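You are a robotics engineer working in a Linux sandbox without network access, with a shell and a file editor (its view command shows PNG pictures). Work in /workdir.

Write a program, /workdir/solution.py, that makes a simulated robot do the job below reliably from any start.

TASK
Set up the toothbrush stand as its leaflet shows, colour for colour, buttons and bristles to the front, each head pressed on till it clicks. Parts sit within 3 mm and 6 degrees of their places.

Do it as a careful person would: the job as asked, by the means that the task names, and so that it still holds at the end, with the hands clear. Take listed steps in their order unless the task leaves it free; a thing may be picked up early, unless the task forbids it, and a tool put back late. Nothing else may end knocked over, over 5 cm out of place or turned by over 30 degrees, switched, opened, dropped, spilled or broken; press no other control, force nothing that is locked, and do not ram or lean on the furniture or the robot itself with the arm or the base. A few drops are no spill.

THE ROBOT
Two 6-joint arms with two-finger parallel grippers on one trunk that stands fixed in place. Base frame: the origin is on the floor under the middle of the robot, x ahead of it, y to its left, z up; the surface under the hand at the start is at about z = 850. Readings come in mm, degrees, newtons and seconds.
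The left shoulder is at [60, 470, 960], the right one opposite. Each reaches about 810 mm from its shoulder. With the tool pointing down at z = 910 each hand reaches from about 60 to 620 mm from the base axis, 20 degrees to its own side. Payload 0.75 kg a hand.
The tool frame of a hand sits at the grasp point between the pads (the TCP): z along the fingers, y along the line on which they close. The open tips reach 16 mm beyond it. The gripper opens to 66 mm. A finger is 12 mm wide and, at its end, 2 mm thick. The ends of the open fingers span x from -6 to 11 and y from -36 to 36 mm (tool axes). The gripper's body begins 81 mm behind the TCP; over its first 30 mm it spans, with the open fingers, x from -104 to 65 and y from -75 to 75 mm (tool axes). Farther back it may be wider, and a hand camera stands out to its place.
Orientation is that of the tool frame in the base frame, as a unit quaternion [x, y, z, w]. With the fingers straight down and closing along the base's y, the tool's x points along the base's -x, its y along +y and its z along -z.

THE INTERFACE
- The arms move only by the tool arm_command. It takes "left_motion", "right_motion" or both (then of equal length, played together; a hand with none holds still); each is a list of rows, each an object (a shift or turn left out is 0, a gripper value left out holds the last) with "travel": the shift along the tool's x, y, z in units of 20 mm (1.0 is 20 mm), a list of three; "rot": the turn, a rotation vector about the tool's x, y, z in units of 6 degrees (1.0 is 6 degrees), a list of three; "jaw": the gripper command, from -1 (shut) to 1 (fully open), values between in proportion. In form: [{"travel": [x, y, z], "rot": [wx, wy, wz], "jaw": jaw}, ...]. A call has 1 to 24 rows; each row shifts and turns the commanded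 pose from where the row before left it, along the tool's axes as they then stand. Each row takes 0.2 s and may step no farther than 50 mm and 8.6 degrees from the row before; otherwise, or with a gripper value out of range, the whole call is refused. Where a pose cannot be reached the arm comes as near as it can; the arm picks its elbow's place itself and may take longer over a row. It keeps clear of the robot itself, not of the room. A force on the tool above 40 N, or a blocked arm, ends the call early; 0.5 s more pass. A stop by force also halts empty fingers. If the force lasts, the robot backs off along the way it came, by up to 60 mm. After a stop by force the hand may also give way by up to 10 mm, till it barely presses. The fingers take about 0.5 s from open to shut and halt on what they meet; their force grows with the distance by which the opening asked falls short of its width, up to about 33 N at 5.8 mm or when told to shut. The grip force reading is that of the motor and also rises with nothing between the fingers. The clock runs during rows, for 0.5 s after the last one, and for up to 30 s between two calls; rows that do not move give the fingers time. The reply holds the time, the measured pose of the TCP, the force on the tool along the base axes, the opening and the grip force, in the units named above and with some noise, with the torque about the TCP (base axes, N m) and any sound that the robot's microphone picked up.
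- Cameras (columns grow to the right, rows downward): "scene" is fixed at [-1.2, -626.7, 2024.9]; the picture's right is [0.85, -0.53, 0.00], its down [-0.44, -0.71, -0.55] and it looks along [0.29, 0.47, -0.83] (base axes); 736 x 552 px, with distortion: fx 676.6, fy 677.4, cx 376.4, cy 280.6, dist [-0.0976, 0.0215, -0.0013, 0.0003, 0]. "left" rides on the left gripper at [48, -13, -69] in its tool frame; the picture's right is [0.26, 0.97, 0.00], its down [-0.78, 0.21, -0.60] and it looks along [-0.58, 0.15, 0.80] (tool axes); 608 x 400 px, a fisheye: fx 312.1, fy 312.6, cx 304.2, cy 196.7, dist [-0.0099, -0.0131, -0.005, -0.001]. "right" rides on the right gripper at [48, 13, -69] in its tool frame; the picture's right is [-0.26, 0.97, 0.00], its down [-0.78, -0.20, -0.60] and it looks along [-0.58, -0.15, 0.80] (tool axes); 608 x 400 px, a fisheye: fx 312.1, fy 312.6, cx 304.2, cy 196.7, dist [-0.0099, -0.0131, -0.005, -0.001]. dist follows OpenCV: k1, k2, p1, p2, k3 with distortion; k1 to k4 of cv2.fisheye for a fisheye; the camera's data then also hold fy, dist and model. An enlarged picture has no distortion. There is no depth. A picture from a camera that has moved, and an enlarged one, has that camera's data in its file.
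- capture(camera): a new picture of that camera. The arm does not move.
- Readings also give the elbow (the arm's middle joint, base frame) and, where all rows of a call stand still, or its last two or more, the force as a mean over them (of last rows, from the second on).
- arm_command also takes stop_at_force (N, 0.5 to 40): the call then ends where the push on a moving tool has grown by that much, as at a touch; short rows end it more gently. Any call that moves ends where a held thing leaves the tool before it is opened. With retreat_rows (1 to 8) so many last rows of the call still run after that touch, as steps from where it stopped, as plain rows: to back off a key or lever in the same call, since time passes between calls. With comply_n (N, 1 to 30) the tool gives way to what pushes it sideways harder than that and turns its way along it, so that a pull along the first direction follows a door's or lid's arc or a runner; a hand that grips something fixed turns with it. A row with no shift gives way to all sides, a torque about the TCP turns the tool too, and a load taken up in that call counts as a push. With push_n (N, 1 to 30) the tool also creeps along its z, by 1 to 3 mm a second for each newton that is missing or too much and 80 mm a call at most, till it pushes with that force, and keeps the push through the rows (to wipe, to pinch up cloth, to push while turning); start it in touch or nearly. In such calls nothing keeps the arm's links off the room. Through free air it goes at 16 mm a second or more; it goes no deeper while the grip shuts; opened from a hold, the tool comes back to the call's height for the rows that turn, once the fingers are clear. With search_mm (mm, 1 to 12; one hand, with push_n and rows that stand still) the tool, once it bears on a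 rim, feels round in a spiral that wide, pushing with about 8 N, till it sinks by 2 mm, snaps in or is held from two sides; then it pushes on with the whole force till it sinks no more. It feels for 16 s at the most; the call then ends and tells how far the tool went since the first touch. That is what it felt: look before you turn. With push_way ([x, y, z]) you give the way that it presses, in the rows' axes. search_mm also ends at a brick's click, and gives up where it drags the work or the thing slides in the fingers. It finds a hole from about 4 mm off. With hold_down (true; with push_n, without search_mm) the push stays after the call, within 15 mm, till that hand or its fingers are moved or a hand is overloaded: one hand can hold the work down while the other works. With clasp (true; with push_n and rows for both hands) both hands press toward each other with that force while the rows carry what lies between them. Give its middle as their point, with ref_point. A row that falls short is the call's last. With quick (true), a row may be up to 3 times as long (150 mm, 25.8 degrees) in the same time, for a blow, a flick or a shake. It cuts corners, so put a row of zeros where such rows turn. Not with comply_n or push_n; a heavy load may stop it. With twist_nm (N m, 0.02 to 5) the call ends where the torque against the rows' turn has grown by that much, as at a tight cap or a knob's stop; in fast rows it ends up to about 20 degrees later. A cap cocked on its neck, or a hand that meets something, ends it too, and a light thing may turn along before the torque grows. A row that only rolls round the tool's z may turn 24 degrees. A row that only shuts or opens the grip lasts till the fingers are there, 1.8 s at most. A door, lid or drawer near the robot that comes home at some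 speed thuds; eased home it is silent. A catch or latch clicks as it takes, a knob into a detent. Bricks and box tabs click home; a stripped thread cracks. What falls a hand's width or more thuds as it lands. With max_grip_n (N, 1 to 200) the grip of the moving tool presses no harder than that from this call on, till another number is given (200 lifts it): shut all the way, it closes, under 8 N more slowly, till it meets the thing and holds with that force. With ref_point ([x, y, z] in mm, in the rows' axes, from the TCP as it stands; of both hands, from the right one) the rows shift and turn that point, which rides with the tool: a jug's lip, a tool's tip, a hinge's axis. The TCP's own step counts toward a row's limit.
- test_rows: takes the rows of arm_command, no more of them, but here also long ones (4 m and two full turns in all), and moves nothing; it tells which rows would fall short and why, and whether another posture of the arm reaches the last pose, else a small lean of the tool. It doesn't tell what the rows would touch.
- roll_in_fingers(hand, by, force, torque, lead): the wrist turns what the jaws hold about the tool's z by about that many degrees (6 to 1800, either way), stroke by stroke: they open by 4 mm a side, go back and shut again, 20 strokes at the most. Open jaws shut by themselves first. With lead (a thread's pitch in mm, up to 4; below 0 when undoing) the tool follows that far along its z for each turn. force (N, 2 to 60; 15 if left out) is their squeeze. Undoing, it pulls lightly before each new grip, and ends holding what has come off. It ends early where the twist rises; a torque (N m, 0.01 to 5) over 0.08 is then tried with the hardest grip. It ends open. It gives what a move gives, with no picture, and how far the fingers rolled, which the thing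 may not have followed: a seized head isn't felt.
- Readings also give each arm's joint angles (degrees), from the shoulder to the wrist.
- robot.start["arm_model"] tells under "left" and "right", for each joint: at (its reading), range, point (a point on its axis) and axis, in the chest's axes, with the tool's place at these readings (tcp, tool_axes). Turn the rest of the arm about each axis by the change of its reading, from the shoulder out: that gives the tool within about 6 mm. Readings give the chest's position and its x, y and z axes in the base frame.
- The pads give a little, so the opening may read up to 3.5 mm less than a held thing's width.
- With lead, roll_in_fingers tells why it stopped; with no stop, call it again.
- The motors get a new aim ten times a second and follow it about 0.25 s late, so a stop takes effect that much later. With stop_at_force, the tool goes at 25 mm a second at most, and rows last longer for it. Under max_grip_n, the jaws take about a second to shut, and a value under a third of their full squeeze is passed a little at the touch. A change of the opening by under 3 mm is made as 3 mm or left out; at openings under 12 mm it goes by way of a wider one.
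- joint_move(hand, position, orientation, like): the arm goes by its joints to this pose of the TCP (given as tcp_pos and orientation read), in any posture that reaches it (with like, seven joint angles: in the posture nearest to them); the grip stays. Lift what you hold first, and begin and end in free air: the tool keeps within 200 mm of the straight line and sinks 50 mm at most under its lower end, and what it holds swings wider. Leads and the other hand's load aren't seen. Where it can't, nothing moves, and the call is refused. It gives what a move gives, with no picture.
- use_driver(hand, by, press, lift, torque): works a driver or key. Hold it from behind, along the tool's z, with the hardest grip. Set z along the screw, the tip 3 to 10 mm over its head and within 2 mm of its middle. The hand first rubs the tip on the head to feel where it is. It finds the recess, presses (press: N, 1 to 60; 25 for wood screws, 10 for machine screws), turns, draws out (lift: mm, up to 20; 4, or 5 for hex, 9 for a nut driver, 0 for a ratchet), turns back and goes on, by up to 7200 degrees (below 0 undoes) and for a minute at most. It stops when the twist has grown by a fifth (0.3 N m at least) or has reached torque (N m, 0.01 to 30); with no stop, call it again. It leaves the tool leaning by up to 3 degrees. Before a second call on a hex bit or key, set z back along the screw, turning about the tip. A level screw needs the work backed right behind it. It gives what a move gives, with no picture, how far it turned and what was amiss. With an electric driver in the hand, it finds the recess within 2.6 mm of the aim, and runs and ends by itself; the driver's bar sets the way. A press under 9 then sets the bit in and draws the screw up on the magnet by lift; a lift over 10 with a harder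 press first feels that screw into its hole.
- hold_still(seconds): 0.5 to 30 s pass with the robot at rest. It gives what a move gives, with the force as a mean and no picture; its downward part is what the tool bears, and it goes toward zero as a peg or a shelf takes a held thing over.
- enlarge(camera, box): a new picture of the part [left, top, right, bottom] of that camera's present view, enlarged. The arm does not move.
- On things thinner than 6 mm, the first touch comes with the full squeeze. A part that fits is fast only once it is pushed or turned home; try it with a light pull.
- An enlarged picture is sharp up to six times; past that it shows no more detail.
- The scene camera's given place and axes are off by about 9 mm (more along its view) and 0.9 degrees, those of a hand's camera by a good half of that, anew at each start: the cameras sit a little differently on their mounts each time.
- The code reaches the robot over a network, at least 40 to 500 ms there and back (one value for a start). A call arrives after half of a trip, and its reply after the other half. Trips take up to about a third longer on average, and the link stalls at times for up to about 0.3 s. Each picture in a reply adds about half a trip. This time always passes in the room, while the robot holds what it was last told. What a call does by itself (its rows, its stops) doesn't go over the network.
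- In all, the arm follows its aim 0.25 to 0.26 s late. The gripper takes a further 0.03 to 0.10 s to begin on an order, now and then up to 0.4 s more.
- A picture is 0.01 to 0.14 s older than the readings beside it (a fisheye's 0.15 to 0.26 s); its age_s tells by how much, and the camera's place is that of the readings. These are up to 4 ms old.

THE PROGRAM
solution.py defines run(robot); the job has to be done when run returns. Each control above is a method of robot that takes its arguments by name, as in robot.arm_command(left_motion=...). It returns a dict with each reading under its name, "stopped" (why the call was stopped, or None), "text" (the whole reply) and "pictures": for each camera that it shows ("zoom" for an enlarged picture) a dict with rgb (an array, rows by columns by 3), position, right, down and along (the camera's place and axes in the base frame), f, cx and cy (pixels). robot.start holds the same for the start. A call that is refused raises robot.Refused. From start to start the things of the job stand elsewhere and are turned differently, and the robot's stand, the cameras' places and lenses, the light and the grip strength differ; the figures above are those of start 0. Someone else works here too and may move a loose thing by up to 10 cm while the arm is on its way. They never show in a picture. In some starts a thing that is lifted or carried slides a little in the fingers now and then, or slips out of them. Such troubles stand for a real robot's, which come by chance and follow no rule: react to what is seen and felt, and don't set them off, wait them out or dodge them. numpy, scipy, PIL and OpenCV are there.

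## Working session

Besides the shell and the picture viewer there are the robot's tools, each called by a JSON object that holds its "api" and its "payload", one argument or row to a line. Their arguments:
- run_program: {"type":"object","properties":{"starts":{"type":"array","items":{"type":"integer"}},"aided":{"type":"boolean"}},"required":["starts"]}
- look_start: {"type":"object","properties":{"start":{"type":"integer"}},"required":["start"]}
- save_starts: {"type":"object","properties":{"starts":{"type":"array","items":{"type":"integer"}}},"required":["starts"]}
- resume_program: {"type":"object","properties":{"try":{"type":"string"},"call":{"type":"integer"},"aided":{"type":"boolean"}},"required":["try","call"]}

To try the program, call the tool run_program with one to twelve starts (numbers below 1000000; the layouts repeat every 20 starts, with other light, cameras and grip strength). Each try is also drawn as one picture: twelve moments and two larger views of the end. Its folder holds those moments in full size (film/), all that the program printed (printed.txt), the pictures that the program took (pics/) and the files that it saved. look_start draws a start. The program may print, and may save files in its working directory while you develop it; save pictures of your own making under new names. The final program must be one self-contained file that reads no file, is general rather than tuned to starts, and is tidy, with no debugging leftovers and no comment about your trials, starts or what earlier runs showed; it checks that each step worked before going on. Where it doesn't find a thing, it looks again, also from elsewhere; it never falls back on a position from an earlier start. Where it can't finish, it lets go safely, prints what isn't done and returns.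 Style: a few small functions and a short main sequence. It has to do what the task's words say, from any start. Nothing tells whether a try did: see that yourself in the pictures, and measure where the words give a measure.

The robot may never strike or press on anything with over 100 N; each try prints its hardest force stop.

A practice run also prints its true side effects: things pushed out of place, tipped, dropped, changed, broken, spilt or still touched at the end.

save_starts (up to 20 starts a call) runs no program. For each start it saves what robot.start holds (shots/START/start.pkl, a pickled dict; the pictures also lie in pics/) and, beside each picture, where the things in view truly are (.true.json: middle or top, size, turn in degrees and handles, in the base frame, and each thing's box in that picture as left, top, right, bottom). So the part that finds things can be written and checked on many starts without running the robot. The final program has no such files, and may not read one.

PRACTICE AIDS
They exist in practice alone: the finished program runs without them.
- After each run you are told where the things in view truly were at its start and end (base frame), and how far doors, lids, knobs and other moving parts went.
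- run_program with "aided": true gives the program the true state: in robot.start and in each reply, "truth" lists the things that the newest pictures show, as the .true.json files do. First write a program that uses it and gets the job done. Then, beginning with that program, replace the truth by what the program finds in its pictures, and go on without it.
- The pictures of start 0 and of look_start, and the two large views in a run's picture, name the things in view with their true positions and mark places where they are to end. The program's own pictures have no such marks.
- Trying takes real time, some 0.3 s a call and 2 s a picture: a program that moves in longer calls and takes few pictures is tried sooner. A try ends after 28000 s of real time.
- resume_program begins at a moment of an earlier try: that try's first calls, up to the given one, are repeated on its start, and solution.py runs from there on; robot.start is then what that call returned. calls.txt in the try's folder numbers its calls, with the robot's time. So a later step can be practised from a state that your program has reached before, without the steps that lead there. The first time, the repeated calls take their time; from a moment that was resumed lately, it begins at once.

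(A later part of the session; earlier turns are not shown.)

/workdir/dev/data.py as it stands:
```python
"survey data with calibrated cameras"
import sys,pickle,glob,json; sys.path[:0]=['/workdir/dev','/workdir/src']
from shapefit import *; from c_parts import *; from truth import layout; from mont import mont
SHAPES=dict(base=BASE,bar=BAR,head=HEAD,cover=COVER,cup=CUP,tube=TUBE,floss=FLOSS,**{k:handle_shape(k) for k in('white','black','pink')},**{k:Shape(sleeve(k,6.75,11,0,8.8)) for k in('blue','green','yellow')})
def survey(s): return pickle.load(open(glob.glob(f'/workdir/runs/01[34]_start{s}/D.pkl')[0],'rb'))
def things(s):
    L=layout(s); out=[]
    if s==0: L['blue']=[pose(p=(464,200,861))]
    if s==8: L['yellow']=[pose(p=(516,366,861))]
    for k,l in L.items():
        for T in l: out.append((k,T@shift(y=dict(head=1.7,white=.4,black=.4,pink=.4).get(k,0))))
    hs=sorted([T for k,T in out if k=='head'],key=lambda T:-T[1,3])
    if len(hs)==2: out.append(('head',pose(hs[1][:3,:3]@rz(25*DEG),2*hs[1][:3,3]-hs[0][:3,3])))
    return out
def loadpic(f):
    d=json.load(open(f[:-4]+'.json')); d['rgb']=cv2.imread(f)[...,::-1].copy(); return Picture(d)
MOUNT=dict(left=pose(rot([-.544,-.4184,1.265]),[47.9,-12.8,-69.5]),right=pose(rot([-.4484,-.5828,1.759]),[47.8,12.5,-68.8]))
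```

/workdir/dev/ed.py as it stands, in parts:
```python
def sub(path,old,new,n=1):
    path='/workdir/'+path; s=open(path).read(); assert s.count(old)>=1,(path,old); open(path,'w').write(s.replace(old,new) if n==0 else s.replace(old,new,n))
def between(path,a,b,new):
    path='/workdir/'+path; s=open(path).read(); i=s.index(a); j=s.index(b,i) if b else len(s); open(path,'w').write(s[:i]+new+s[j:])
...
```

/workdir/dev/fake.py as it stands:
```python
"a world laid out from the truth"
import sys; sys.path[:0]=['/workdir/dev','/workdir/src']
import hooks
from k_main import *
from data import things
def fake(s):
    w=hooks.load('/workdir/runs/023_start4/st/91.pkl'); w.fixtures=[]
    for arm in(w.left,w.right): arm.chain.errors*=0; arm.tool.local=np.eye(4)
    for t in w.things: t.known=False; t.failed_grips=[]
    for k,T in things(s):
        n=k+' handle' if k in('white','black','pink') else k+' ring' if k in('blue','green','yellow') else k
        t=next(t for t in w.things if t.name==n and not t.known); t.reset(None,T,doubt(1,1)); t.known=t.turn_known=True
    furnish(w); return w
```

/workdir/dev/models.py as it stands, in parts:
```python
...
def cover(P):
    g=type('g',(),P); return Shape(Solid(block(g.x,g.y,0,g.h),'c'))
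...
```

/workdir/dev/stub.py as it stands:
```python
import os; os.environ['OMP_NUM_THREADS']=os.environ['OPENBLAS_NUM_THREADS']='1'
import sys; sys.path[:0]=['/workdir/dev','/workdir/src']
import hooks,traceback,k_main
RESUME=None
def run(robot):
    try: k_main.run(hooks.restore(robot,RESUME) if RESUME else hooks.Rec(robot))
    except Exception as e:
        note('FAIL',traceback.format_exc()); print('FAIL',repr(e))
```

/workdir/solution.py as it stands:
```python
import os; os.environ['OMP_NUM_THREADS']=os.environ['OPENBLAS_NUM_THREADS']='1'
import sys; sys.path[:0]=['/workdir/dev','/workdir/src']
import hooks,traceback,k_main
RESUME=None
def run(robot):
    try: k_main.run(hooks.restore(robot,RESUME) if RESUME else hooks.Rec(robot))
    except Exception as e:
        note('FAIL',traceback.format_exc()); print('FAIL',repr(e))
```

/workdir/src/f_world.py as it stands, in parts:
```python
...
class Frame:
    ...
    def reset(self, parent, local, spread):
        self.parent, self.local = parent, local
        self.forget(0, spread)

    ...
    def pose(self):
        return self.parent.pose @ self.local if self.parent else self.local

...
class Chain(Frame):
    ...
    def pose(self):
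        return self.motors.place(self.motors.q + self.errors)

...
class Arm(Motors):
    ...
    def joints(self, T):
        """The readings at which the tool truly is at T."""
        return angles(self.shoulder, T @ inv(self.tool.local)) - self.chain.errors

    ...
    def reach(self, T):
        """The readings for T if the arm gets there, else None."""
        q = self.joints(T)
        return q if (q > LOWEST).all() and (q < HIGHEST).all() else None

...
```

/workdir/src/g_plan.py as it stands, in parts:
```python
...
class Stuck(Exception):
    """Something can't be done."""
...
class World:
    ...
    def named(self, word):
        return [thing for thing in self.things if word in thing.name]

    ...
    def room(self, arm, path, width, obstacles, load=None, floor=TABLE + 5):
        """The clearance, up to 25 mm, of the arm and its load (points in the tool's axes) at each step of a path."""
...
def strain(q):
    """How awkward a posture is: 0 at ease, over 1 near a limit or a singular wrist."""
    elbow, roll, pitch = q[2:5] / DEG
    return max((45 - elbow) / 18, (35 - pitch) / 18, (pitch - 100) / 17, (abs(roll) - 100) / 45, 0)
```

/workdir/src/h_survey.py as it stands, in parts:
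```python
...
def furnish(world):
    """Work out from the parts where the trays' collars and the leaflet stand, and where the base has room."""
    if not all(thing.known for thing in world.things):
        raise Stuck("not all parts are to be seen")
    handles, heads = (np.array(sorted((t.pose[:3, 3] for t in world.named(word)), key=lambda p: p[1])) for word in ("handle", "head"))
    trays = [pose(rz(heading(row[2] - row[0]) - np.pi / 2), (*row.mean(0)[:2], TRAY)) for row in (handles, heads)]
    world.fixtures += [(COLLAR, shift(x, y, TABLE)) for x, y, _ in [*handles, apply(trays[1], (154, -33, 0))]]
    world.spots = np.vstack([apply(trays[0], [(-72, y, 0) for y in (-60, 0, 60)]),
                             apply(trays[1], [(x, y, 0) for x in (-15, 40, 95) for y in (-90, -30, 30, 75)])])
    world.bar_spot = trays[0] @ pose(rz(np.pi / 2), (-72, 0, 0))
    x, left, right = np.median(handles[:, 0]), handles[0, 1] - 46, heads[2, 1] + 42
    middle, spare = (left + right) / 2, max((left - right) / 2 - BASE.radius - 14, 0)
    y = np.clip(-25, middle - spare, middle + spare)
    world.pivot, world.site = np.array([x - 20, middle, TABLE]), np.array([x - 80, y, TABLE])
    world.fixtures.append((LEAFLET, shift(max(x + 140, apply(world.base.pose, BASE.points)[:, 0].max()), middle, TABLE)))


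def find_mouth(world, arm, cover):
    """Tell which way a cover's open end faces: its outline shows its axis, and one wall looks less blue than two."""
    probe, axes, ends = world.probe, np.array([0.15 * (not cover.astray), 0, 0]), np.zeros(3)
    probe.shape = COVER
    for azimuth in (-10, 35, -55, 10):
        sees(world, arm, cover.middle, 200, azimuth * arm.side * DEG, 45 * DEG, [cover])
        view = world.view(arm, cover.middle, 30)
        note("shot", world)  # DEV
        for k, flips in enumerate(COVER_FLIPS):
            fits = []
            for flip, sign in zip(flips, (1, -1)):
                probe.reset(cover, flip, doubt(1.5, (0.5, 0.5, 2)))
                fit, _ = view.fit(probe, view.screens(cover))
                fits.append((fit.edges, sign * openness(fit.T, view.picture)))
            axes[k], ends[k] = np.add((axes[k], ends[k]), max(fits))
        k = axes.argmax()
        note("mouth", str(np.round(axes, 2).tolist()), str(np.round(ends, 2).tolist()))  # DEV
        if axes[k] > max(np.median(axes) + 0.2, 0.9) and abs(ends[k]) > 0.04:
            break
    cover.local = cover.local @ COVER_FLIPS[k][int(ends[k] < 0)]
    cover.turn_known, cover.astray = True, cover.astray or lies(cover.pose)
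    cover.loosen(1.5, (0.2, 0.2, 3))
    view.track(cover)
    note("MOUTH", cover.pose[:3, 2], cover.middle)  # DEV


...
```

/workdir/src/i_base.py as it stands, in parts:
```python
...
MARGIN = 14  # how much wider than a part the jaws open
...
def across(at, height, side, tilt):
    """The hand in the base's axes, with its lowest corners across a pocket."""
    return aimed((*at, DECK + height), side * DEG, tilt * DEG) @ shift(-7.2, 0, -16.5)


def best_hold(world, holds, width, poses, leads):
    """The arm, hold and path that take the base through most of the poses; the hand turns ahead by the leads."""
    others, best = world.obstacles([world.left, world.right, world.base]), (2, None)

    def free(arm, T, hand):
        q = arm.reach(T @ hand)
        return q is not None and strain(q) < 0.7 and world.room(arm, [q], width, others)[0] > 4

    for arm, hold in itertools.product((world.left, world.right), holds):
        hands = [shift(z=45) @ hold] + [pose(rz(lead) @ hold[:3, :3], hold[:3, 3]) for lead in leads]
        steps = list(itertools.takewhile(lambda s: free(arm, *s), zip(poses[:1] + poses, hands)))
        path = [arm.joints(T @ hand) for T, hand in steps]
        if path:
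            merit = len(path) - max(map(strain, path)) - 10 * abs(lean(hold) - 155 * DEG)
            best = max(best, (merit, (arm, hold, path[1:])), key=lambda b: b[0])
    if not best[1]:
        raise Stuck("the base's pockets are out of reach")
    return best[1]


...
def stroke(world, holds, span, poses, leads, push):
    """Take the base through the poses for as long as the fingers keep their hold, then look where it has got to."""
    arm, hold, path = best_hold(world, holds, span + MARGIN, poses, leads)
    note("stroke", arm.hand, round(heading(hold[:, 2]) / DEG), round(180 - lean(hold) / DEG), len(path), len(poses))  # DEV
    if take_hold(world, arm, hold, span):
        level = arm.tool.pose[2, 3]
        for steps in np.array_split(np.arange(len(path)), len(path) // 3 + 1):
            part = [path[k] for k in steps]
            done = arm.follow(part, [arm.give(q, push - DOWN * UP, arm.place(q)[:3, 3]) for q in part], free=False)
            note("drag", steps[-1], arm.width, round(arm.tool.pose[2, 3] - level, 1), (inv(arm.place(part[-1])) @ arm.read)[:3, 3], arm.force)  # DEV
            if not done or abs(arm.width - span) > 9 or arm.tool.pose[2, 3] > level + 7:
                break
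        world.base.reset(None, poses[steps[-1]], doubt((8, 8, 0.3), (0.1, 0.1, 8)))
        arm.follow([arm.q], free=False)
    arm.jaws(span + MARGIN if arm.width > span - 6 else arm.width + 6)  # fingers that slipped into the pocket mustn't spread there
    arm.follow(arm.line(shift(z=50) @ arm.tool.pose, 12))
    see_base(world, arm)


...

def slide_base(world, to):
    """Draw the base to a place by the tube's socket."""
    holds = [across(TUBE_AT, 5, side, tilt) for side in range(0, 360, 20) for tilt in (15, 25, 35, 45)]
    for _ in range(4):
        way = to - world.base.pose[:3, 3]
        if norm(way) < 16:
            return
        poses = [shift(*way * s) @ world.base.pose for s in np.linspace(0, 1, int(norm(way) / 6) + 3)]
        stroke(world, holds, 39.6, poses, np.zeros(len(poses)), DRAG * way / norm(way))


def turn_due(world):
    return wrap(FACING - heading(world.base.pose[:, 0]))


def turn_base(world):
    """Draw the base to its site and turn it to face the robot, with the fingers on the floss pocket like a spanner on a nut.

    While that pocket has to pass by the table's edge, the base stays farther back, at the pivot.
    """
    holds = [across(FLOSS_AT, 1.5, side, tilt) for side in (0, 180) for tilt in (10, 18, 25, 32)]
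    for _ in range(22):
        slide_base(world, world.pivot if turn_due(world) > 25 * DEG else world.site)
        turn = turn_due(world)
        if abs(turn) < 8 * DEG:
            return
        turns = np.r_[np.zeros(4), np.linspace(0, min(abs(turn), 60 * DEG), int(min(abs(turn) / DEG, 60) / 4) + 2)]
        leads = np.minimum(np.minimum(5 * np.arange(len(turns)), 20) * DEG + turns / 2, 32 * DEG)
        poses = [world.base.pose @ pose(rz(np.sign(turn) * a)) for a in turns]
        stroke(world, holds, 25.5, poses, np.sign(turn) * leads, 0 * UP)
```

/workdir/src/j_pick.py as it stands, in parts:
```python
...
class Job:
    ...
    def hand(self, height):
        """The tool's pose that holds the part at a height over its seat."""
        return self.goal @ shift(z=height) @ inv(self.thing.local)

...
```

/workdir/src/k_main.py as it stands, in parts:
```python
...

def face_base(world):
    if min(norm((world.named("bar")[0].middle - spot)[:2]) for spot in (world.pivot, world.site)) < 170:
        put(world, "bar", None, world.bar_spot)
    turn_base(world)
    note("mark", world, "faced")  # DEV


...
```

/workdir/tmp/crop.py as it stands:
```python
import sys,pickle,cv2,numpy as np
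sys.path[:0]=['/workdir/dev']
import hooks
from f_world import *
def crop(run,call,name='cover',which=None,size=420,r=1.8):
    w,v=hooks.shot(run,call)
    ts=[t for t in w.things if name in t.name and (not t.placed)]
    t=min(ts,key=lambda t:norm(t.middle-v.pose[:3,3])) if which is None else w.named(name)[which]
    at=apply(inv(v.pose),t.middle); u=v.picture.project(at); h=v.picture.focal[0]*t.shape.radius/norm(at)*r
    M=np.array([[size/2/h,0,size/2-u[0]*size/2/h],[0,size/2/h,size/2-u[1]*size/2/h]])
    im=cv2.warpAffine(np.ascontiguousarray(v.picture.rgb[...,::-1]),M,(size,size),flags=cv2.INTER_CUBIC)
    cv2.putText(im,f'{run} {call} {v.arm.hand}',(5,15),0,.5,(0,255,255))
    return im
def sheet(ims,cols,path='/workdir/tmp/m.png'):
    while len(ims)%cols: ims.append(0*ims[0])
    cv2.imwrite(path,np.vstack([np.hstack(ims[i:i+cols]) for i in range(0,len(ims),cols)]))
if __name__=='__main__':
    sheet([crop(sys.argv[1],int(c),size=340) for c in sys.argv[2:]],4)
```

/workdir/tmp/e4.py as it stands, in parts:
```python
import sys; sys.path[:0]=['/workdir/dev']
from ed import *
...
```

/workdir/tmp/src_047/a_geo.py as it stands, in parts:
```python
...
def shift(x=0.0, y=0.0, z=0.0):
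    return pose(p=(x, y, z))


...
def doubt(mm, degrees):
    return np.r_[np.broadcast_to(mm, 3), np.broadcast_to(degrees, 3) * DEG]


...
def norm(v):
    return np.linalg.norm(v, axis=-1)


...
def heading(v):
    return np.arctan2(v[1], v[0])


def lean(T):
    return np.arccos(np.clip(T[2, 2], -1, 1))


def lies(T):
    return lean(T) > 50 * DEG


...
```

```bash
cd /workdir; python - <<'E'
import sys; sys.path[:0]=['/workdir/dev']
from ed import *
sub(A,"    return lean(T) > 50 * DEG","    return bool(lean(T) > 50 * DEG)")
sub(H,"""    probe, axes, ends = world.probe, np.array([0.15 * (not cover.astray), 0, 0]), np.zeros(3)
""","""    probe, upright = world.probe, np.array([(cover.pose @ flips[0])[2, 2] for flips in COVER_FLIPS])
    axes, ends = 0.15 * np.abs(upright) * (not cover.astray), upright * (0.06 if cover.astray else 0.5)
""")
sub(H,"abs(ends[k]) > 0.04","abs(ends[k]) > 0.09")
between(I,"def turn_base(world):",None,'''def turn_base(world):
    """Turn the base to face the robot, with the fingers on the floss pocket like a spanner on a nut, and draw it to its site.

    It is turned as far back as the hands reach, since its feet would catch at the table's edge.
    """
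    holds = [across(FLOSS_AT, 1.5, side, tilt) for side in (0, 180) for tilt in (10, 18, 25, 32)]
    spot = world.pivot
    for _ in range(22):
        spot = world.site if abs(turn_due(world)) < 8 * DEG else spot
        slide_base(world, spot)
        turn = turn_due(world)
        if abs(turn) < 8 * DEG and spot is world.site:
            return
        turns = np.r_[np.zeros(4), np.linspace(0, min(abs(turn), 60 * DEG), int(min(abs(turn) / DEG, 60) / 4) + 2)]
        leads = np.sign(turn) * np.minimum(np.minimum(5 * np.arange(len(turns)), 20) * DEG + turns / 2, 32 * DEG)
        poses = [world.base.pose @ pose(rz(np.sign(turn) * a)) for a in turns]
        if len(best_hold(world, holds, 25.5 + MARGIN, poses, leads)[2]) >= min(len(poses), 8):
            stroke(world, holds, 25.5, poses, leads, 0 * UP)
        else:
            spot = spot - (6, 0, 0)
''') if False else None
E
sed -n 1,30p dev/ed.py; sed -n 88,110p src/i_base.py
```

```text
def sub(path,old,new,n=1):
    path='/workdir/'+path; s=open(path).read(); assert s.count(old)>=1,(path,old); open(path,'w').write(s.replace(old,new) if n==0 else s.replace(old,new,n))
def between(path,a,b,new):
    path='/workdir/'+path; s=open(path).read(); i=s.index(a); j=s.index(b,i) if b else len(s); open(path,'w').write(s[:i]+new+s[j:])
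import glob
A,B,C,D,E,F,G,H,I,J,K=[f[9:] for f in sorted(glob.glob('/workdir/src/[a-z]_*.py'))][:11]
def turn_due(world):
    return wrap(FACING - heading(world.base.pose[:, 0]))


def turn_base(world):
    """Draw the base to its site and turn it to face the robot, with the fingers on the floss pocket like a spanner on a nut.

    While that pocket has to pass by the table's edge, the base stays farther back, at the pivot.
    """
    holds = [across(FLOSS_AT, 1.5, side, tilt) for side in (0, 180) for tilt in (10, 18, 25, 32)]
    for _ in range(22):
        slide_base(world, world.pivot if turn_due(world) > 25 * DEG else world.site)
        turn = turn_due(world)
        if abs(turn) < 8 * DEG:
            return
        turns = np.r_[np.zeros(4), np.linspace(0, min(abs(turn), 60 * DEG), int(min(abs(turn) / DEG, 60) / 4) + 2)]
        leads = np.minimum(np.minimum(5 * np.arange(len(turns)), 20) * DEG + turns / 2, 32 * DEG)
        poses = [world.base.pose @ pose(rz(np.sign(turn) * a)) for a in turns]
        stroke(world, holds, 25.5, poses, np.sign(turn) * leads, 0 * UP)
```

```bash
cd /workdir; cat > tmp/tb2.py <<'E'
import sys; sys.path[:0]=['/workdir/dev']
from fake import *
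holds = [across(FLOSS_AT, 1.5, side, tilt) for side in (0, 180) for tilt in (10, 18, 25, 32)]
def n(w,p,yaw):
    w.base.reset(None,pose(rz(yaw*DEG),p),doubt(1,1))
    turn=turn_due(w)
    turns = np.r_[np.zeros(4), np.linspace(0, min(abs(turn), 60 * DEG), int(min(abs(turn) / DEG, 60) / 4) + 2)]
    leads = np.minimum(np.minimum(5 * np.arange(len(turns)), 20) * DEG + turns / 2, 32 * DEG)
    poses = [w.base.pose @ pose(rz(np.sign(turn) * a)) for a in turns]
    try: a,h,path=best_hold(w,holds,39.5,poses,np.sign(turn)*leads)
    except Stuck: return ' -- '
    return '%s%2d '%(a.hand[0],len(path)) if len(path)<min(9,len(poses)) else '  . '
for s in eval(sys.argv[1]):
    w=fake(s); y0=heading(w.base.pose[:,0])/DEG; t=turn_due(w)/DEG
    bar=w.named('bar')[0]
    if min(norm((bar.middle - spot)[:2]) for spot in (w.pivot, w.site)) < 170: bar.reset(None,w.bar_spot,doubt(1,1))
    yaws=y0+np.sign(t)*np.arange(0,abs(t)-8,15)
    print(s,'pivot',w.pivot[:2].round(),'yaw0 %.0f turn %.0f'%(y0,t))
    for dx in (12,0,-12):
        r=[n(w,w.pivot+(dx,0,0),y) for y in yaws]
        if any(x!='  . ' for x in r): print('   ',dx,*['%d:%s'%(y,x) for y,x in zip(yaws,r) if x!='  . '],flush=True)
E
export OMP_NUM_THREADS=1 OPENBLAS_NUM_THREADS=1; (timeout 550 python tmp/tb2.py "range(0,10)" > tmp/o1.txt 2>&1 &  timeout 550 python tmp/tb2.py "range(10,20)" > tmp/o2.txt 2>&1; wait); cat tmp/o1.txt tmp/o2.txt
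```

```text
0 pivot [373.  -1.] yaw0 175 turn 95
1 pivot [369. -22.] yaw0 17 turn -107
2 pivot [465.  94.] yaw0 -6 turn -84
3 pivot [414. -60.] yaw0 163 turn 107
4 pivot [414. -15.] yaw0 111 turn 159
5 pivot [369.  43.] yaw0 59 turn -149
6 pivot [423.  -6.] yaw0 -180 turn 90
7 pivot [469. -13.] yaw0 -143 turn 53
8 pivot [421.  27.] yaw0 15 turn -105
    12 14: --  0: -- 
    0 14:r 3 
    -12 14:r 4 
9 pivot [411.  29.] yaw0 171 turn 99
10 pivot [422.  -7.] yaw0 92 turn 178
11 pivot [374.  83.] yaw0 -93 turn 3
12 pivot [374.  43.] yaw0 10 turn -100
13 pivot [417. -12.] yaw0 -27 turn -63
    12 -26:r 4 
14 pivot [415.  46.] yaw0 12 turn -102
15 pivot [ 369. -105.] yaw0 -59 turn -31
16 pivot [373.  36.] yaw0 16 turn -106
17 pivot [414.  -9.] yaw0 109 turn 161
18 pivot [376. -21.] yaw0 162 turn 108
19 pivot [415.  42.] yaw0 81 turn -171
    12 66:l 5  51: --  36: --  21: -- 
    0 51: --  36: -- 
    -12 51:l 3  36:r 3 
```

```bash
cd /workdir; cat > tmp/tb3.py <<'E'
import sys; sys.path[:0]=['/workdir/dev']
from fake import *
def n(w,p,yaw):
    w.base.reset(None,pose(rz(yaw*DEG),p),doubt(1,1))
    turn=turn_due(w)
    turns = np.r_[np.zeros(4), np.linspace(0, min(abs(turn), 60 * DEG), int(min(abs(turn) / DEG, 60) / 4) + 2)]
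    leads = np.sign(turn)*np.minimum(np.minimum(5 * np.arange(len(turns)), 20) * DEG + turns / 2, 32 * DEG)
    poses = [w.base.pose @ pose(rz(np.sign(turn) * a)) for a in turns]
    obs=[(t.name,t.shape,t.pose) for t in w.things[1:]]+[('fix%d'%i,*f) for i,f in enumerate(w.fixtures)]
    for arm in (w.left,w.right):
      for side in (0,180):
        for tilt in (10,18,25,32,36,40):
            hold=across(FLOSS_AT,1.5,side,tilt)
            hands = [shift(z=45) @ hold] + [pose(rz(lead) @ hold[:3, :3], hold[:3, 3]) for lead in leads]
            why='ok'
            for i,(T,h) in enumerate(zip(poses[:1]+poses,hands)):
                q=arm.reach(T@h)
                if q is None: why='%d reach %s'%(i,(arm.joints(T@h)/DEG).round()); break
                if strain(q)>=0.7: why='%d strain %s'%(i,(q/DEG).round()); break
                g=sorted((w.room(arm,[q],39.5,[(s,P)])[0],nm) for nm,s,P in obs)[0]
                if g[0]<=4: why='%d %s %.0f'%(i,g[1],g[0]); break
            if side==0: print('  ',arm.hand,side,tilt,why)
for s,yaw in ((8,14),(19,51),(19,36),(13,-26)):
    w=fake(s); bar=w.named('bar')[0]
    if min(norm((bar.middle - spot)[:2]) for spot in (w.pivot, w.site)) < 170: bar.reset(None,w.bar_spot,doubt(1,1))
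    print(s,yaw); n(w,w.pivot,yaw)
E
export OMP_NUM_THREADS=1 OPENBLAS_NUM_THREADS=1; python tmp/tb3.py; grep -E "stroke|drag|grip|\] base|STOPPED" runs/048_start110/log.txt | cut -c1-160 | sed -n 1,200p | grep -A8 -B1 "stroke .* 40 "| head -80
```

```text
8 14
   left 0 10 0 reach [-48.  63.  11.   9. 101. -60.]
   left 0 18 0 reach [-51.  63.  11.  16.  97. -62.]
   left 0 25 0 reach [-53.  64.  11.  23.  94. -63.]
   left 0 32 0 reach [-55.  61.  20.  30.  88. -67.]
   left 0 36 0 reach [-56.  56.  30.  34.  82. -71.]
   left 0 40 ok
   right 0 10 0 reach [49. 63. 11. -6. 97. 34.]
   right 0 18 0 reach [ 51.  63.  11. -11.  91.  35.]
   right 0 25 0 reach [ 52.  64.  11. -15.  85.  37.]
   right 0 32 4 reach [ 56.  60.  29. -27.  74.  61.]
   right 0 36 5 reach [ 57.  61.  29. -33.  75.  68.]
   right 0 40 6 reach [ 59.  62.  29. -38.  77.  75.]
19 51
   left 0 10 0 reach [-45.  58.  20.  10. 103. -94.]
   left 0 18 0 reach [-48.  63.  11.  19. 108. -94.]
   left 0 25 0 reach [-51.  64.  11.  26. 108. -94.]
   left 0 32 0 reach [-53.  65.  11.  33. 109. -94.]
   left 0 36 0 reach [-54.  66.  11.  37. 109. -94.]
   left 0 40 0 reach [-55.  67.  11.  41. 110. -95.]
   right 0 10 0 reach [52. 64. 11. -0. 95.  1.]
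   right 0 18 0 reach [52. 64. 11. -0. 87.  1.]
   right 0 25 0 reach [53. 64. 11. -1. 79.  1.]
   right 0 32 0 reach [53. 65. 11. -1. 72.  2.]
   right 0 36 7 reach [ 58.  61.  29. -24.  63.  44.]
   right 0 40 9 reach [ 59.  62.  29. -33.  65.  58.]
19 36
   left 0 10 0 reach [-46.  62.  11.  10. 105. -79.]
   left 0 18 0 reach [-49.  63.  11.  18. 104. -80.]
   left 0 25 0 reach [-51.  64.  11.  26. 103. -81.]
   left 0 32 0 reach [-54.  59.  22.  32.  97. -85.]
   left 0 36 0 reach [-55.  58.  26.  36.  95. -87.]
   left 0 40 0 reach [-56.  58.  28.  40.  94. -89.]
   right 0 10 0 reach [51. 64. 11. -3. 95. 15.]
   right 0 18 0 reach [52. 64. 11. -5. 88. 16.]
   right 0 25 0 reach [53. 64. 11. -7. 81. 17.]
   right 0 32 0 reach [ 54.  57.  27. -10.  66.  19.]
   right 0 36 5 strain [ 57.  60.  30. -26.  63.  48.]
   right 0 40 7 reach [ 59.  61.  30. -35.  67.  62.]
13 -26
   left 0 10 0 reach [-54.  64.  11.   5.  96. -27.]
   left 0 18 0 reach [-55.  64.  11.   9.  89. -28.]
   left 0 25 0 reach [-56.  64.  11.  12.  83. -30.]
   left 0 32 0 reach [-58.  60.  21.  17.  72. -33.]
   left 0 36 19 strain [-49.  60.  31. -33.  73.  66.]
   left 0 40 21 strain [-48.  61.  32. -39.  75.  76.]
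   right 0 10 ok
   right 0 18 ok
   right 0 25 8 reach [ 52.  59.  30. -23. 102. 112.]
   right 0 32 7 reach [ 54.  61.  27. -30. 103. 108.]
   right 0 36 6 strain [ 56.  60.  30. -35. 100. 105.]
   right 0 40 6 reach [ 57.  62.  28. -38. 101. 105.]
[107] base [424.7  -5.7 850. ] 88.9072185519394
[107] stroke right 0 40 21 21
[117] grip 25.8
[118] drag 2 28.2 0.5 [ 1.  -0.3 -0.8] [6.1 5.3 3.9]
[119] drag 5 33.0 0.7 [ 0.8 -0.1 -0.8] [4.2 2.1 3. ]
[120] drag 8 37.1 2.9 [-0.8  6.2 -1.9] [-1.8 -3.2  6.8]
[125] base [422.8  -1.8 850. ] 74.45434721911634
[125] stroke right 0 40 21 21
[137] grip 25.8
[138] drag 2 28.2 0.1 [ 1.1  1.2 -0.6] [5.4 4.  2.6]
[139] drag 5 33.0 0.4 [ 0.8  1.8 -0.7] [3.9 2.6 3.4]
[140] drag 8 36.4 3.9 [-1.   8.1 -3.3] [-2.5 -6.4  5.2]
    stroke(world, holds, 25.5, poses, np.sign(turn) * leads, 0 * UP)
  File "/workdir/src/i_base.py", line 65, in stroke
```

```bash
cd /workdir; cat tmp/edge.py; export OMP_NUM_THREADS=1 OPENBLAS_NUM_THREADS=1; timeout 300 python tmp/edge.py 2>&1 | tail -30
```

```text
import sys,pickle; sys.path[:0]=['/workdir/dev','/workdir/tmp']
from fake import *
from crop import sheet
ims=[]
for s in (2,8,10,15,17,19):
    w=fake(s); d=pickle.load(open(f'/workdir/shots/{s}/start.pkl','rb'))['pictures']['scene']; im=np.ascontiguousarray(d['rgb'][...,::-1])
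    R=np.array([d['right'],d['down'],d['along']]); K=np.array([[d['f'],0,d['cx']],[0,d.get('fy',d['f']),d['cy']],[0,0,1]])
    def pr(P): return cv2.projectPoints((np.array(P,float)-d['position'])@R.T,np.zeros(3),np.zeros(3),K,np.array(d['dist'],float))[0][:,0].astype(np.int32)
    for dx,c in ((0,(0,0,255)),(-50,(0,255,0)),(-100,(255,0,0))):
        cv2.polylines(im,[pr([(w.site[0]+dx,y,850) for y in range(-500,501,50)])],False,c,1,cv2.LINE_AA)
    cv2.circle(im,tuple(pr([w.site])[0]),4,(0,0,255),-1)
    cv2.putText(im,str(s),(130,110),0,1,(0,255,255),2); ims.append(im[70:,110:630])
sheet(ims,3)
```

View /workdir/tmp/m.png

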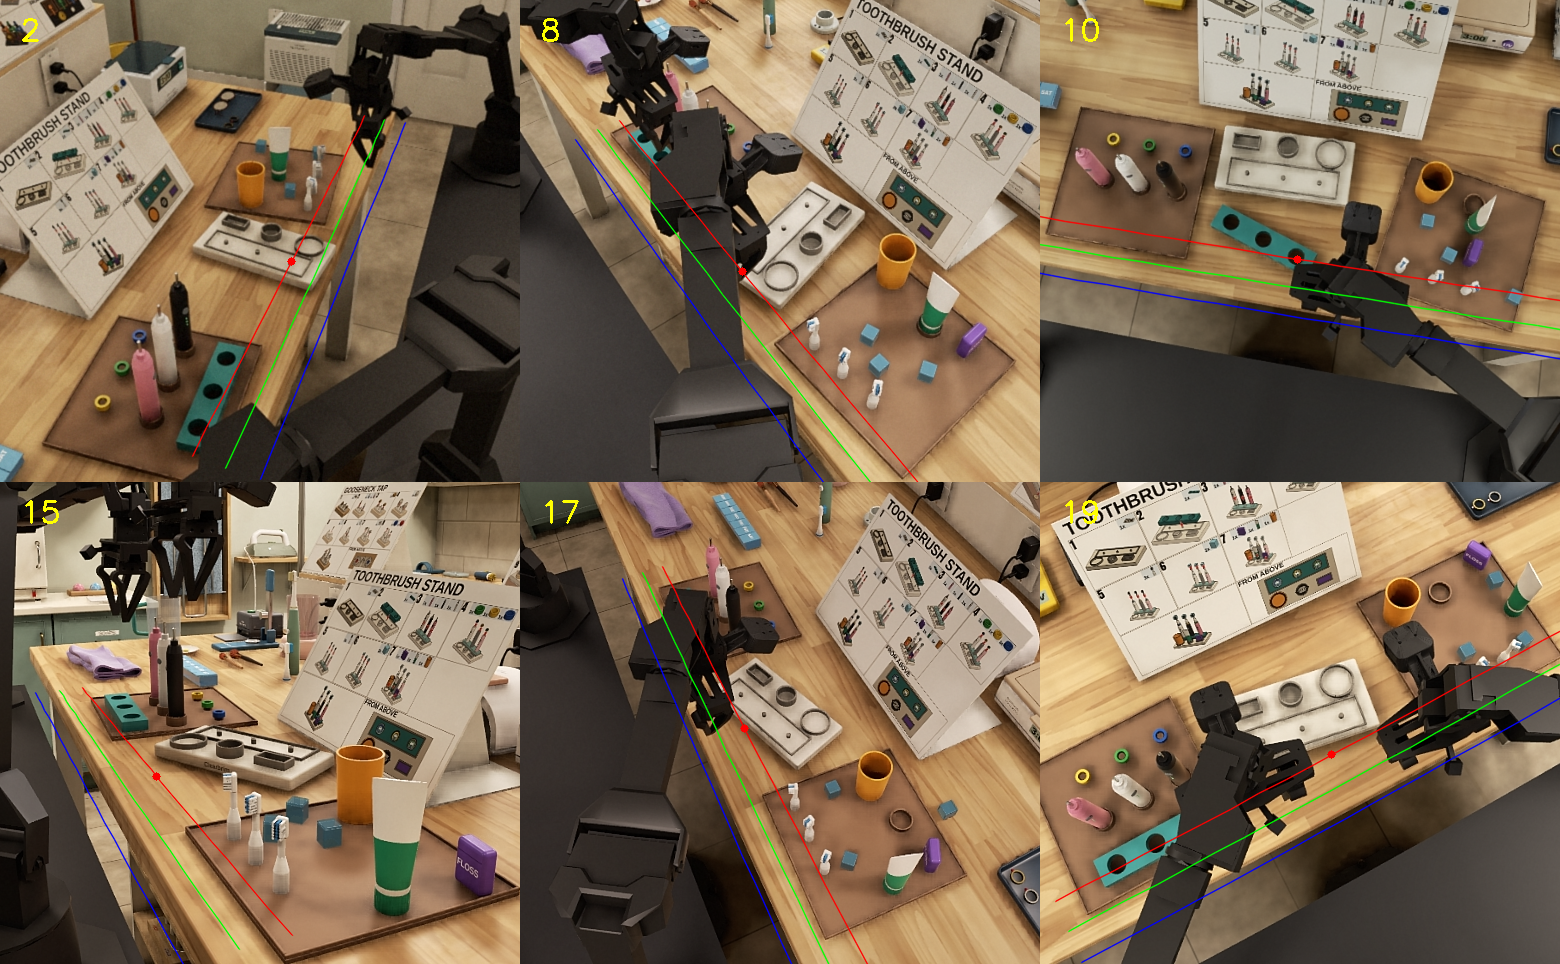

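```bash
cd /workdir; sed -i 's/for dx in (12,0,-12)/for dx in eval(sys.argv[2])/' tmp/tb2.py; export OMP_NUM_THREADS=1 OPENBLAS_NUM_THREADS=1; python tmp/tb2.py "(8,19,13,10,2,7)" "(-16,-22,-28,-35)"
```

```text
8 pivot [421.  27.] yaw0 15 turn -105
    -16 14:r 4 
19 pivot [415.  42.] yaw0 81 turn -171
13 pivot [417. -12.] yaw0 -27 turn -63
10 pivot [422.  -7.] yaw0 92 turn 178
2 pivot [465.  94.] yaw0 -6 turn -84
7 pivot [469. -13.] yaw0 -143 turn 53
```

```bash
cd /workdir; python - <<'E'
import sys; sys.path[:0]=['/workdir/dev']
from ed import *
between(I,"def turn_base(world):",None,'''def spanner(world):
    """The holds, span, poses and leads with which the fingers turn the base by its floss pocket, like a spanner on a nut."""
    holds = [across(FLOSS_AT, 1.5, side, tilt) for side in (0, 180) for tilt in (10, 18, 25, 32)]
    way, turn = np.sign(turn_due(world)), min(abs(turn_due(world)), 60 * DEG)
    turns = np.r_[np.zeros(4), np.linspace(0, turn, max(int(turn / (4 * DEG)) + 2, 3))]
    leads = np.minimum(np.minimum(5 * np.arange(len(turns)), 20) * DEG + turns / 2, 32 * DEG)
    return holds, 25.5, [world.base.pose @ pose(rz(way * a)) for a in turns], way * leads


def turn_base(world, spot):
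    """Turn the base to face the robot, at a spot or, where the hands don't reach, a little nearer."""
    for _ in range(20):
        if abs(turn_due(world)) < 8 * DEG:
            return
        slide_base(world, spot)
        if len(best_hold(world, *spanner(world))[2]) < 7:
            slide_base(world, spot - (16, 0, 0), 7)
        stroke(world, *spanner(world), 0 * UP)
''')
sub(I,"def slide_base(world, to):","def slide_base(world, to, within=16):")
sub(I,"if norm(way) < 16:","if norm(way) < within:")
sub(I,"def best_hold(world, holds, width, poses, leads):","def best_hold(world, holds, span, poses, leads):")
sub(I,"world.base]), (2, None)","world.base]), (2, (None, None, []))")
sub(I,"world.room(arm, [q], width, others)","world.room(arm, [q], span + MARGIN, others)")
sub(I,'''    if not best[1]:
        raise Stuck("the base's pockets are out of reach")
''','')
sub(I,'''best_hold(world, holds, span + MARGIN, poses, leads)
''','''best_hold(world, holds, span, poses, leads)
    if not path:
        raise Stuck("the base's pockets are out of reach")
''')
sub(H,"np.array([x - 20, middle, TABLE])","np.array([x - 32, middle, TABLE])")
sub(K,'''def face_base(world):
''','''def face_base(world):
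    """Bring the base within reach, front first. It is turned farther back, as its feet would catch at the table's edge."""
''')
sub(K,'''    turn_base(world)
''','''    turn_base(world, world.pivot)
    slide_base(world, world.site)
    turn_base(world, world.site)
''')
E
cat src/i_base.py | sed -n 14,34p; grep -n "def face_base" -A10 src/k_main.py
```

```text
def best_hold(world, holds, span, poses, leads):
    """The arm, hold and path that take the base through most of the poses; the hand turns ahead by the leads."""
    others, best = world.obstacles([world.left, world.right, world.base]), (2, (None, None, []))

    def free(arm, T, hand):
        q = arm.reach(T @ hand)
        return q is not None and strain(q) < 0.7 and world.room(arm, [q], span + MARGIN, others)[0] > 4

    for arm, hold in itertools.product((world.left, world.right), holds):
        hands = [shift(z=45) @ hold] + [pose(rz(lead) @ hold[:3, :3], hold[:3, 3]) for lead in leads]
        steps = list(itertools.takewhile(lambda s: free(arm, *s), zip(poses[:1] + poses, hands)))
        path = [arm.joints(T @ hand) for T, hand in steps]
        if path:
            merit = len(path) - max(map(strain, path)) - 10 * abs(lean(hold) - 155 * DEG)
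            best = max(best, (merit, (arm, hold, path[1:])), key=lambda b: b[0])
    return best[1]


def take_hold(world, arm, hold, span):
    """Shut the fingers on a pocket of that span; false if it isn't there."""
120:def face_base(world):
121-    """Bring the base within reach, front first. It is turned farther back, as its feet would catch at the table's edge."""
122-    if min(norm((world.named("bar")[0].middle - spot)[:2]) for spot in (world.pivot, world.site)) < 170:
123-        put(world, "bar", None, world.bar_spot)
124-    turn_base(world, world.pivot)
125-    slide_base(world, world.site)
126-    turn_base(world, world.site)
127-    note("mark", world, "faced")  # DEV
128-
129-
130-def set_up(world):
```

```bash
cd /workdir; ls runs/051_start137/st; grep -n "mark" runs/051_start137/log.txt | tail -3; grep -n "def restore" -A25 dev/hooks.py; python -m pyflakes --version 2>/dev/null
```

```text
246.pkl
290.pkl
366.pkl
42.pkl
431.pkl
489.pkl
551.pkl
617.pkl
671.pkl
764.pkl
842.pkl
905.pkl
933.pkl
p101.pkl
p103.pkl
p11.pkl
p114.pkl
p120.pkl
p125.pkl
p139.pkl
p14.pkl
p147.pkl
p149.pkl
p161.pkl
p165.pkl
p17.pkl
p170.pkl
p181.pkl
p185.pkl
p188.pkl
p199.pkl
p207.pkl
p210.pkl
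p22.pkl
p225.pkl
p229.pkl
p233.pkl
p246.pkl
p249.pkl
p25.pkl
p253.pkl
p255.pkl
p261.pkl
p268.pkl
p269.pkl
p274.pkl
p275.pkl
p28.pkl
p282.pkl
p283.pkl
p288.pkl
p289.pkl
p290.pkl
p295.pkl
p296.pkl
p302.pkl
p304.pkl
p308.pkl
p31.pkl
p317.pkl
p318.pkl
p328.pkl
p329.pkl
p34.pkl
p350.pkl
p351.pkl
p352.pkl
p353.pkl
p355.pkl
p356.pkl
p36.pkl
p364.pkl
p365.pkl
p366.pkl
p375.pkl
p376.pkl
p380.pkl
p382.pkl
p39.pkl
p391.pkl
p398.pkl
p399.pkl
p403.pkl
p404.pkl
p418.pkl
p419.pkl
p42.pkl
p420.pkl
p421.pkl
p429.pkl
p430.pkl
p431.pkl
p438.pkl
p439.pkl
p443.pkl
p445.pkl
p450.pkl
p459.pkl
p46.pkl
p460.pkl
p463.pkl
p464.pkl
p473.pkl
p474.pkl
p475.pkl
p476.pkl
p478.pkl
p479.pkl
p48.pkl
p487.pkl
p488.pkl
p489.pkl
p498.pkl
p5.pkl
p504.pkl
p507.pkl
p512.pkl
p521.pkl
p522.pkl
p532.pkl
p533.pkl
p541.pkl
p542.pkl
p549.pkl
p550.pkl
p551.pkl
p558.pkl
p564.pkl
p567.pkl
p576.pkl
p585.pkl
p586.pkl
p59.pkl
p594.pkl
p595.pkl
p609.pkl
p610.pkl
p615.pkl
p616.pkl
p617.pkl
p622.pkl
p626.pkl
p628.pkl
p63.pkl
p633.pkl
p642.pkl
p643.pkl
p655.pkl
p656.pkl
p66.pkl
p663.pkl
p664.pkl
p669.pkl
p670.pkl
p671.pkl
p680.pkl
p681.pkl
p682.pkl
p683.pkl
p687.pkl
p688.pkl
p689.pkl
p690.pkl
p693.pkl
p694.pkl
p695.pkl
p696.pkl
p703.pkl
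p704.pkl
p707.pkl
p708.pkl
p710.pkl
p711.pkl
p715.pkl
p717.pkl
p722.pkl
p729.pkl
p730.pkl
p731.pkl
p732.pkl
p737.pkl
p738.pkl
p748.pkl
p749.pkl
p750.pkl
p751.pkl
p762.pkl
p763.pkl
p764.pkl
p769.pkl
p77.pkl
p772.pkl
p780.pkl
p782.pkl
p789.pkl
p798.pkl
p799.pkl
p8.pkl
p800.pkl
p801.pkl
p805.pkl
p806.pkl
p81.pkl
p826.pkl
p827.pkl
p828.pkl
p829.pkl
p840.pkl
p841.pkl
p842.pkl
p847.pkl
p85.pkl
p855.pkl
p857.pkl
p861.pkl
p870.pkl
p871.pkl
p872.pkl
p873.pkl
p878.pkl
p879.pkl
p888.pkl
p889.pkl
p890.pkl
p891.pkl
p903.pkl
p904.pkl
p905.pkl
p912.pkl
p913.pkl
p914.pkl
p915.pkl
p916.pkl
p917.pkl
p920.pkl
p921.pkl
p922.pkl
p923.pkl
p924.pkl
p925.pkl
p928.pkl
p929.pkl
p930.pkl
p931.pkl
p932.pkl
p933.pkl
p940.pkl
p943.pkl
p944.pkl
p947.pkl
p948.pkl
p953.pkl
p954.pkl
p959.pkl
p961.pkl
p962.pkl
p965.pkl
p966.pkl
p97.pkl
p973.pkl
p974.pkl
p979.pkl
p982.pkl
p983.pkl
v101.pkl
v103.pkl
v11.pkl
v114.pkl
v120.pkl
v125.pkl
v139.pkl
v14.pkl
v147.pkl
v149.pkl
v161.pkl
v165.pkl
v17.pkl
v170.pkl
v181.pkl
v185.pkl
v188.pkl
v199.pkl
v207.pkl
v210.pkl
v22.pkl
v225.pkl
v229.pkl
v233.pkl
v246.pkl
v249.pkl
v25.pkl
v253.pkl
v255.pkl
v261.pkl
v268.pkl
v269.pkl
v274.pkl
v275.pkl
v28.pkl
v282.pkl
v283.pkl
v288.pkl
v289.pkl
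v290.pkl
v295.pkl
v296.pkl
v302.pkl
v304.pkl
v308.pkl
v31.pkl
v317.pkl
v318.pkl
v328.pkl
v329.pkl
v34.pkl
v350.pkl
v351.pkl
v352.pkl
v353.pkl
v355.pkl
v356.pkl
v36.pkl
v364.pkl
v365.pkl
v366.pkl
v375.pkl
v376.pkl
v380.pkl
v382.pkl
v39.pkl
v391.pkl
v398.pkl
v399.pkl
v403.pkl
v404.pkl
v418.pkl
v419.pkl
v42.pkl
v420.pkl
v421.pkl
v429.pkl
v430.pkl
v431.pkl
v438.pkl
v439.pkl
v443.pkl
v445.pkl
v450.pkl
v459.pkl
v46.pkl
v460.pkl
v463.pkl
v464.pkl
v473.pkl
v474.pkl
v475.pkl
v476.pkl
v478.pkl
v479.pkl
v48.pkl
v487.pkl
v488.pkl
v489.pkl
v498.pkl
v5.pkl
v504.pkl
v507.pkl
v512.pkl
v521.pkl
v522.pkl
v532.pkl
v533.pkl
v541.pkl
v542.pkl
v549.pkl
v550.pkl
v551.pkl
v558.pkl
v564.pkl
v567.pkl
v576.pkl
v585.pkl
v586.pkl
v59.pkl
v594.pkl
v595.pkl
v609.pkl
v610.pkl
v615.pkl
v616.pkl
v617.pkl
v622.pkl
v626.pkl
v628.pkl
v63.pkl
v633.pkl
v642.pkl
v643.pkl
v655.pkl
v656.pkl
v66.pkl
v663.pkl
v664.pkl
v669.pkl
v670.pkl
v671.pkl
v680.pkl
v681.pkl
v682.pkl
v683.pkl
v687.pkl
v688.pkl
v689.pkl
v690.pkl
v693.pkl
v694.pkl
v695.pkl
v696.pkl
v703.pkl
v704.pkl
v707.pkl
v708.pkl
v710.pkl
v711.pkl
v715.pkl
v717.pkl
v722.pkl
v729.pkl
v730.pkl
v731.pkl
v732.pkl
v737.pkl
v738.pkl
v748.pkl
v749.pkl
v750.pkl
v751.pkl
v762.pkl
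v763.pkl
v764.pkl
v769.pkl
v77.pkl
v772.pkl
v780.pkl
v782.pkl
v789.pkl
v798.pkl
v799.pkl
v8.pkl
v800.pkl
v801.pkl
v805.pkl
v806.pkl
v81.pkl
v826.pkl
v827.pkl
v828.pkl
v829.pkl
v840.pkl
v841.pkl
v842.pkl
v847.pkl
v85.pkl
v855.pkl
v857.pkl
v861.pkl
v870.pkl
v871.pkl
v872.pkl
v873.pkl
v878.pkl
v879.pkl
v888.pkl
v889.pkl
v890.pkl
v891.pkl
v903.pkl
v904.pkl
v905.pkl
v912.pkl
v913.pkl
v914.pkl
v915.pkl
v916.pkl
v917.pkl
v920.pkl
v921.pkl
v922.pkl
v923.pkl
v924.pkl
v925.pkl
v928.pkl
v929.pkl
v930.pkl
v931.pkl
v932.pkl
v933.pkl
v940.pkl
v943.pkl
v944.pkl
v947.pkl
v948.pkl
v953.pkl
v954.pkl
v959.pkl
v961.pkl
v962.pkl
v965.pkl
v966.pkl
v97.pkl
v973.pkl
v974.pkl
v979.pkl
v982.pkl
v983.pkl
106:def restore(robot,path):
107-    w=load(path); robot=Rec(robot,int(os.path.basename(path)[:-4].lstrip('v')))
108-    for o in(w,w.left,w.right): o.robot=robot
109-    S['world']=w
110-    return robot
```

```bash
cd /workdir; df -h /workdir | tail -1; sed "s#^RESUME=None#RESUME='/workdir/runs/051_start137/st/933.pkl'#" dev/stub.py > solution.py
```

```text
/dev/vda        252G   20G   63G  24% /
```

{"api": "resume_program", "payload": {
  "try": "051_start137",
  "call": 933,
  "aided": true
}}

```text
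start 137: the program ran to its end; ended at 1253 s after 0 calls; force stops 0; side effects: none; picture: runs/052_start137/film.png
truly, at the start (base frame, mm): toothbrush stand base middle [425.0, -14.0, 869.0], turned 109.0 degrees; brush holder bar middle [361.0, 277.0, 864.0], turned -93.0 degrees; white toothbrush handle middle [434.0, 263.0, 937.0], turned -68.0 degrees; blue ring middle [506.0, 191.0, 865.0], turned -93.0 degrees; bristle cover middle [444.0, -212.0, 867.0], turned -92.0 degrees; black toothbrush handle middle [431.0, 195.0, 937.0], turned -123.0 degrees; yellow ring middle [514.0, 327.0, 865.0], turned -93.0 degrees; bristle cover middle [409.0, -336.0, 867.0], turned 45.0 degrees; pink toothbrush handle middle [438.0, 331.0, 937.0], turned -83.0 degrees; green ring middle [510.0, 259.0, 865.0], turned -93.0 degrees; bristle cover middle [606.0, -327.0, 860.0], turned 178.0 degrees; rinse cup middle [507.0, -233.0, 895.0], turned -42.0 degrees; mint toothpaste tube middle [455.0, -397.0, 917.0], turned -17.0 degrees; purple floss box middle [528.0, -388.0, 879.0], turned 61.0 degrees; sonic brush head middle [372.0, -209.0, 893.0], turned -112.0 degrees; sonic brush head middle [370.0, -270.0, 893.0], turned -77.0 degrees
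truly, at the end (base frame, mm): toothbrush stand base middle [353.0, -12.0, 869.0], turned -95.0 degrees; brush holder bar middle [381.0, -14.0, 881.0], turned -95.0 degrees; white toothbrush handle middle [387.0, 51.0, 954.0], turned -93.0 degrees; blue ring middle [386.0, 50.0, 1012.0], turned 149.0 degrees; bristle cover middle [444.0, -212.0, 867.0], turned -92.0 degrees; black toothbrush handle middle [381.0, -13.0, 954.0], turned -95.0 degrees; yellow ring middle [380.0, -13.0, 1012.0], turned 12.0 degrees; bristle cover middle [408.0, -335.0, 867.0], turned 45.0 degrees; pink toothbrush handle middle [376.0, -79.0, 954.0], turned -95.0 degrees; green ring middle [376.0, -79.0, 1012.0], turned -14.0 degrees; bristle cover middle [606.0, -327.0, 860.0], turned 178.0 degrees; rinse cup middle [507.0, -232.0, 895.0], turned -42.0 degrees; mint toothpaste tube middle [455.0, -396.0, 917.0], turned -17.0 degrees; purple floss box middle [528.0, -388.0, 879.0], turned 61.0 degrees; sonic brush head middle [385.0, 51.0, 1055.0], turned -94.0 degrees; sonic brush head middle [374.0, -79.0, 1055.0], turned -95.0 degrees
FAIL KeyError('left')
```

```bash
cd /workdir; tail -15 runs/052_start137/log.txt; sed -n 925,935p runs/051_start137/calls.txt | cut -c1-150; sed -n 1,110p dev/hooks.py | grep -n "class Rec" -A28
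```

```text
[933] FAIL Traceback (most recent call last):
  File "solution.py", line 6, in run
    try: k_main.run(hooks.restore(robot,RESUME) if RESUME else hooks.Rec(robot))
         ~~~~~~~~~~^^^^^^^^^^^^^^^^^^^^^^^^^^^^^^^^^^^^^^^^^^^^^^^^^^^^^^^^^^^^^
  File "/workdir/src/k_main.py", line 187, in run
    world = World(robot)
  File "/workdir/src/g_plan.py", line 38, in __init__
    self.left, self.right = Arm(robot, "left", self.belief), Arm(robot, "right", self.belief)
                            ~~~^^^^^^^^^^^^^^^^^^^^^^^^^^^^
  File "/workdir/src/f_world.py", line 121, in __init__
    self.lens = Picture(robot.start["pictures"][hand])
                        ~~~~~~~~~~~~~~~~~~~~~~~^^^^^^
KeyError: 'left'

925 1246.6 s enlarge
926 1248.6 s arm_command
927 1250.2 s arm_command
928 1250.3 s capture
929 1250.8 s capture
930 1251.4 s enlarge
931 1252.0 s enlarge
932 1252.7 s enlarge
933 1253.1 s enlarge
934 1253.5 s test_rows
935 1259.1 s arm_command
90:class Rec:
91-    "wraps robot: counts and logs calls"
92-    def __init__(s,robot,calls=0):
93-        s._r=robot; s.start=robot.start; s.Refused=robot.Refused; s.f=open('log.pkl','wb'); S.update(live=True,calls=calls)
94-    def __getattr__(s,name):
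95-        def call(**kw):
96-            r=getattr(s._r,name)(**kw); S['calls']+=1
97-            for p in (r.get('pictures') or {}).values():
98-                os.makedirs('st',exist_ok=True); pickle.dump({**p,'hand':kw.get('camera'),'rgb':cv2.imencode('.png',p['rgb'])[1]},open(f"st/p{S['calls']}.pkl",'wb'))
99-            if r.get('truth') and r.get('pictures'): spy(r['truth'])
100-            d={k:v for k,v in r.items() if k not in('pictures','scene','left','right','zoom')}
101-            pickle.dump((name,kw,d),s.f); s.f.flush()
102-            extra=[l for l in r['text'].splitlines() if any(w in l.lower() for w in('sound','click','thud','heard'))]
103-            if r['stopped'] or extra: say('!!',name,r['stopped'],*extra)
104-            return r
105-        return call
106-def restore(robot,path):
107-    w=load(path); robot=Rec(robot,int(os.path.basename(path)[:-4].lstrip('v')))
108-    for o in(w,w.left,w.right): o.robot=robot
109-    S['world']=w
110-    return robot
```

```bash
cd /workdir; python - <<'E'
import sys; sys.path[:0]=['/workdir/dev']
from ed import *
sub('dev/hooks.py',"    S['world']=w\n    return robot","    S['world']=w\n    import k_main; k_main.World=lambda r:w\n    return robot")
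E
grep -n '"world"\|=='"'world'" dev/hooks.py
```

```text
25:    if tag=='world': return S.get('world')
```

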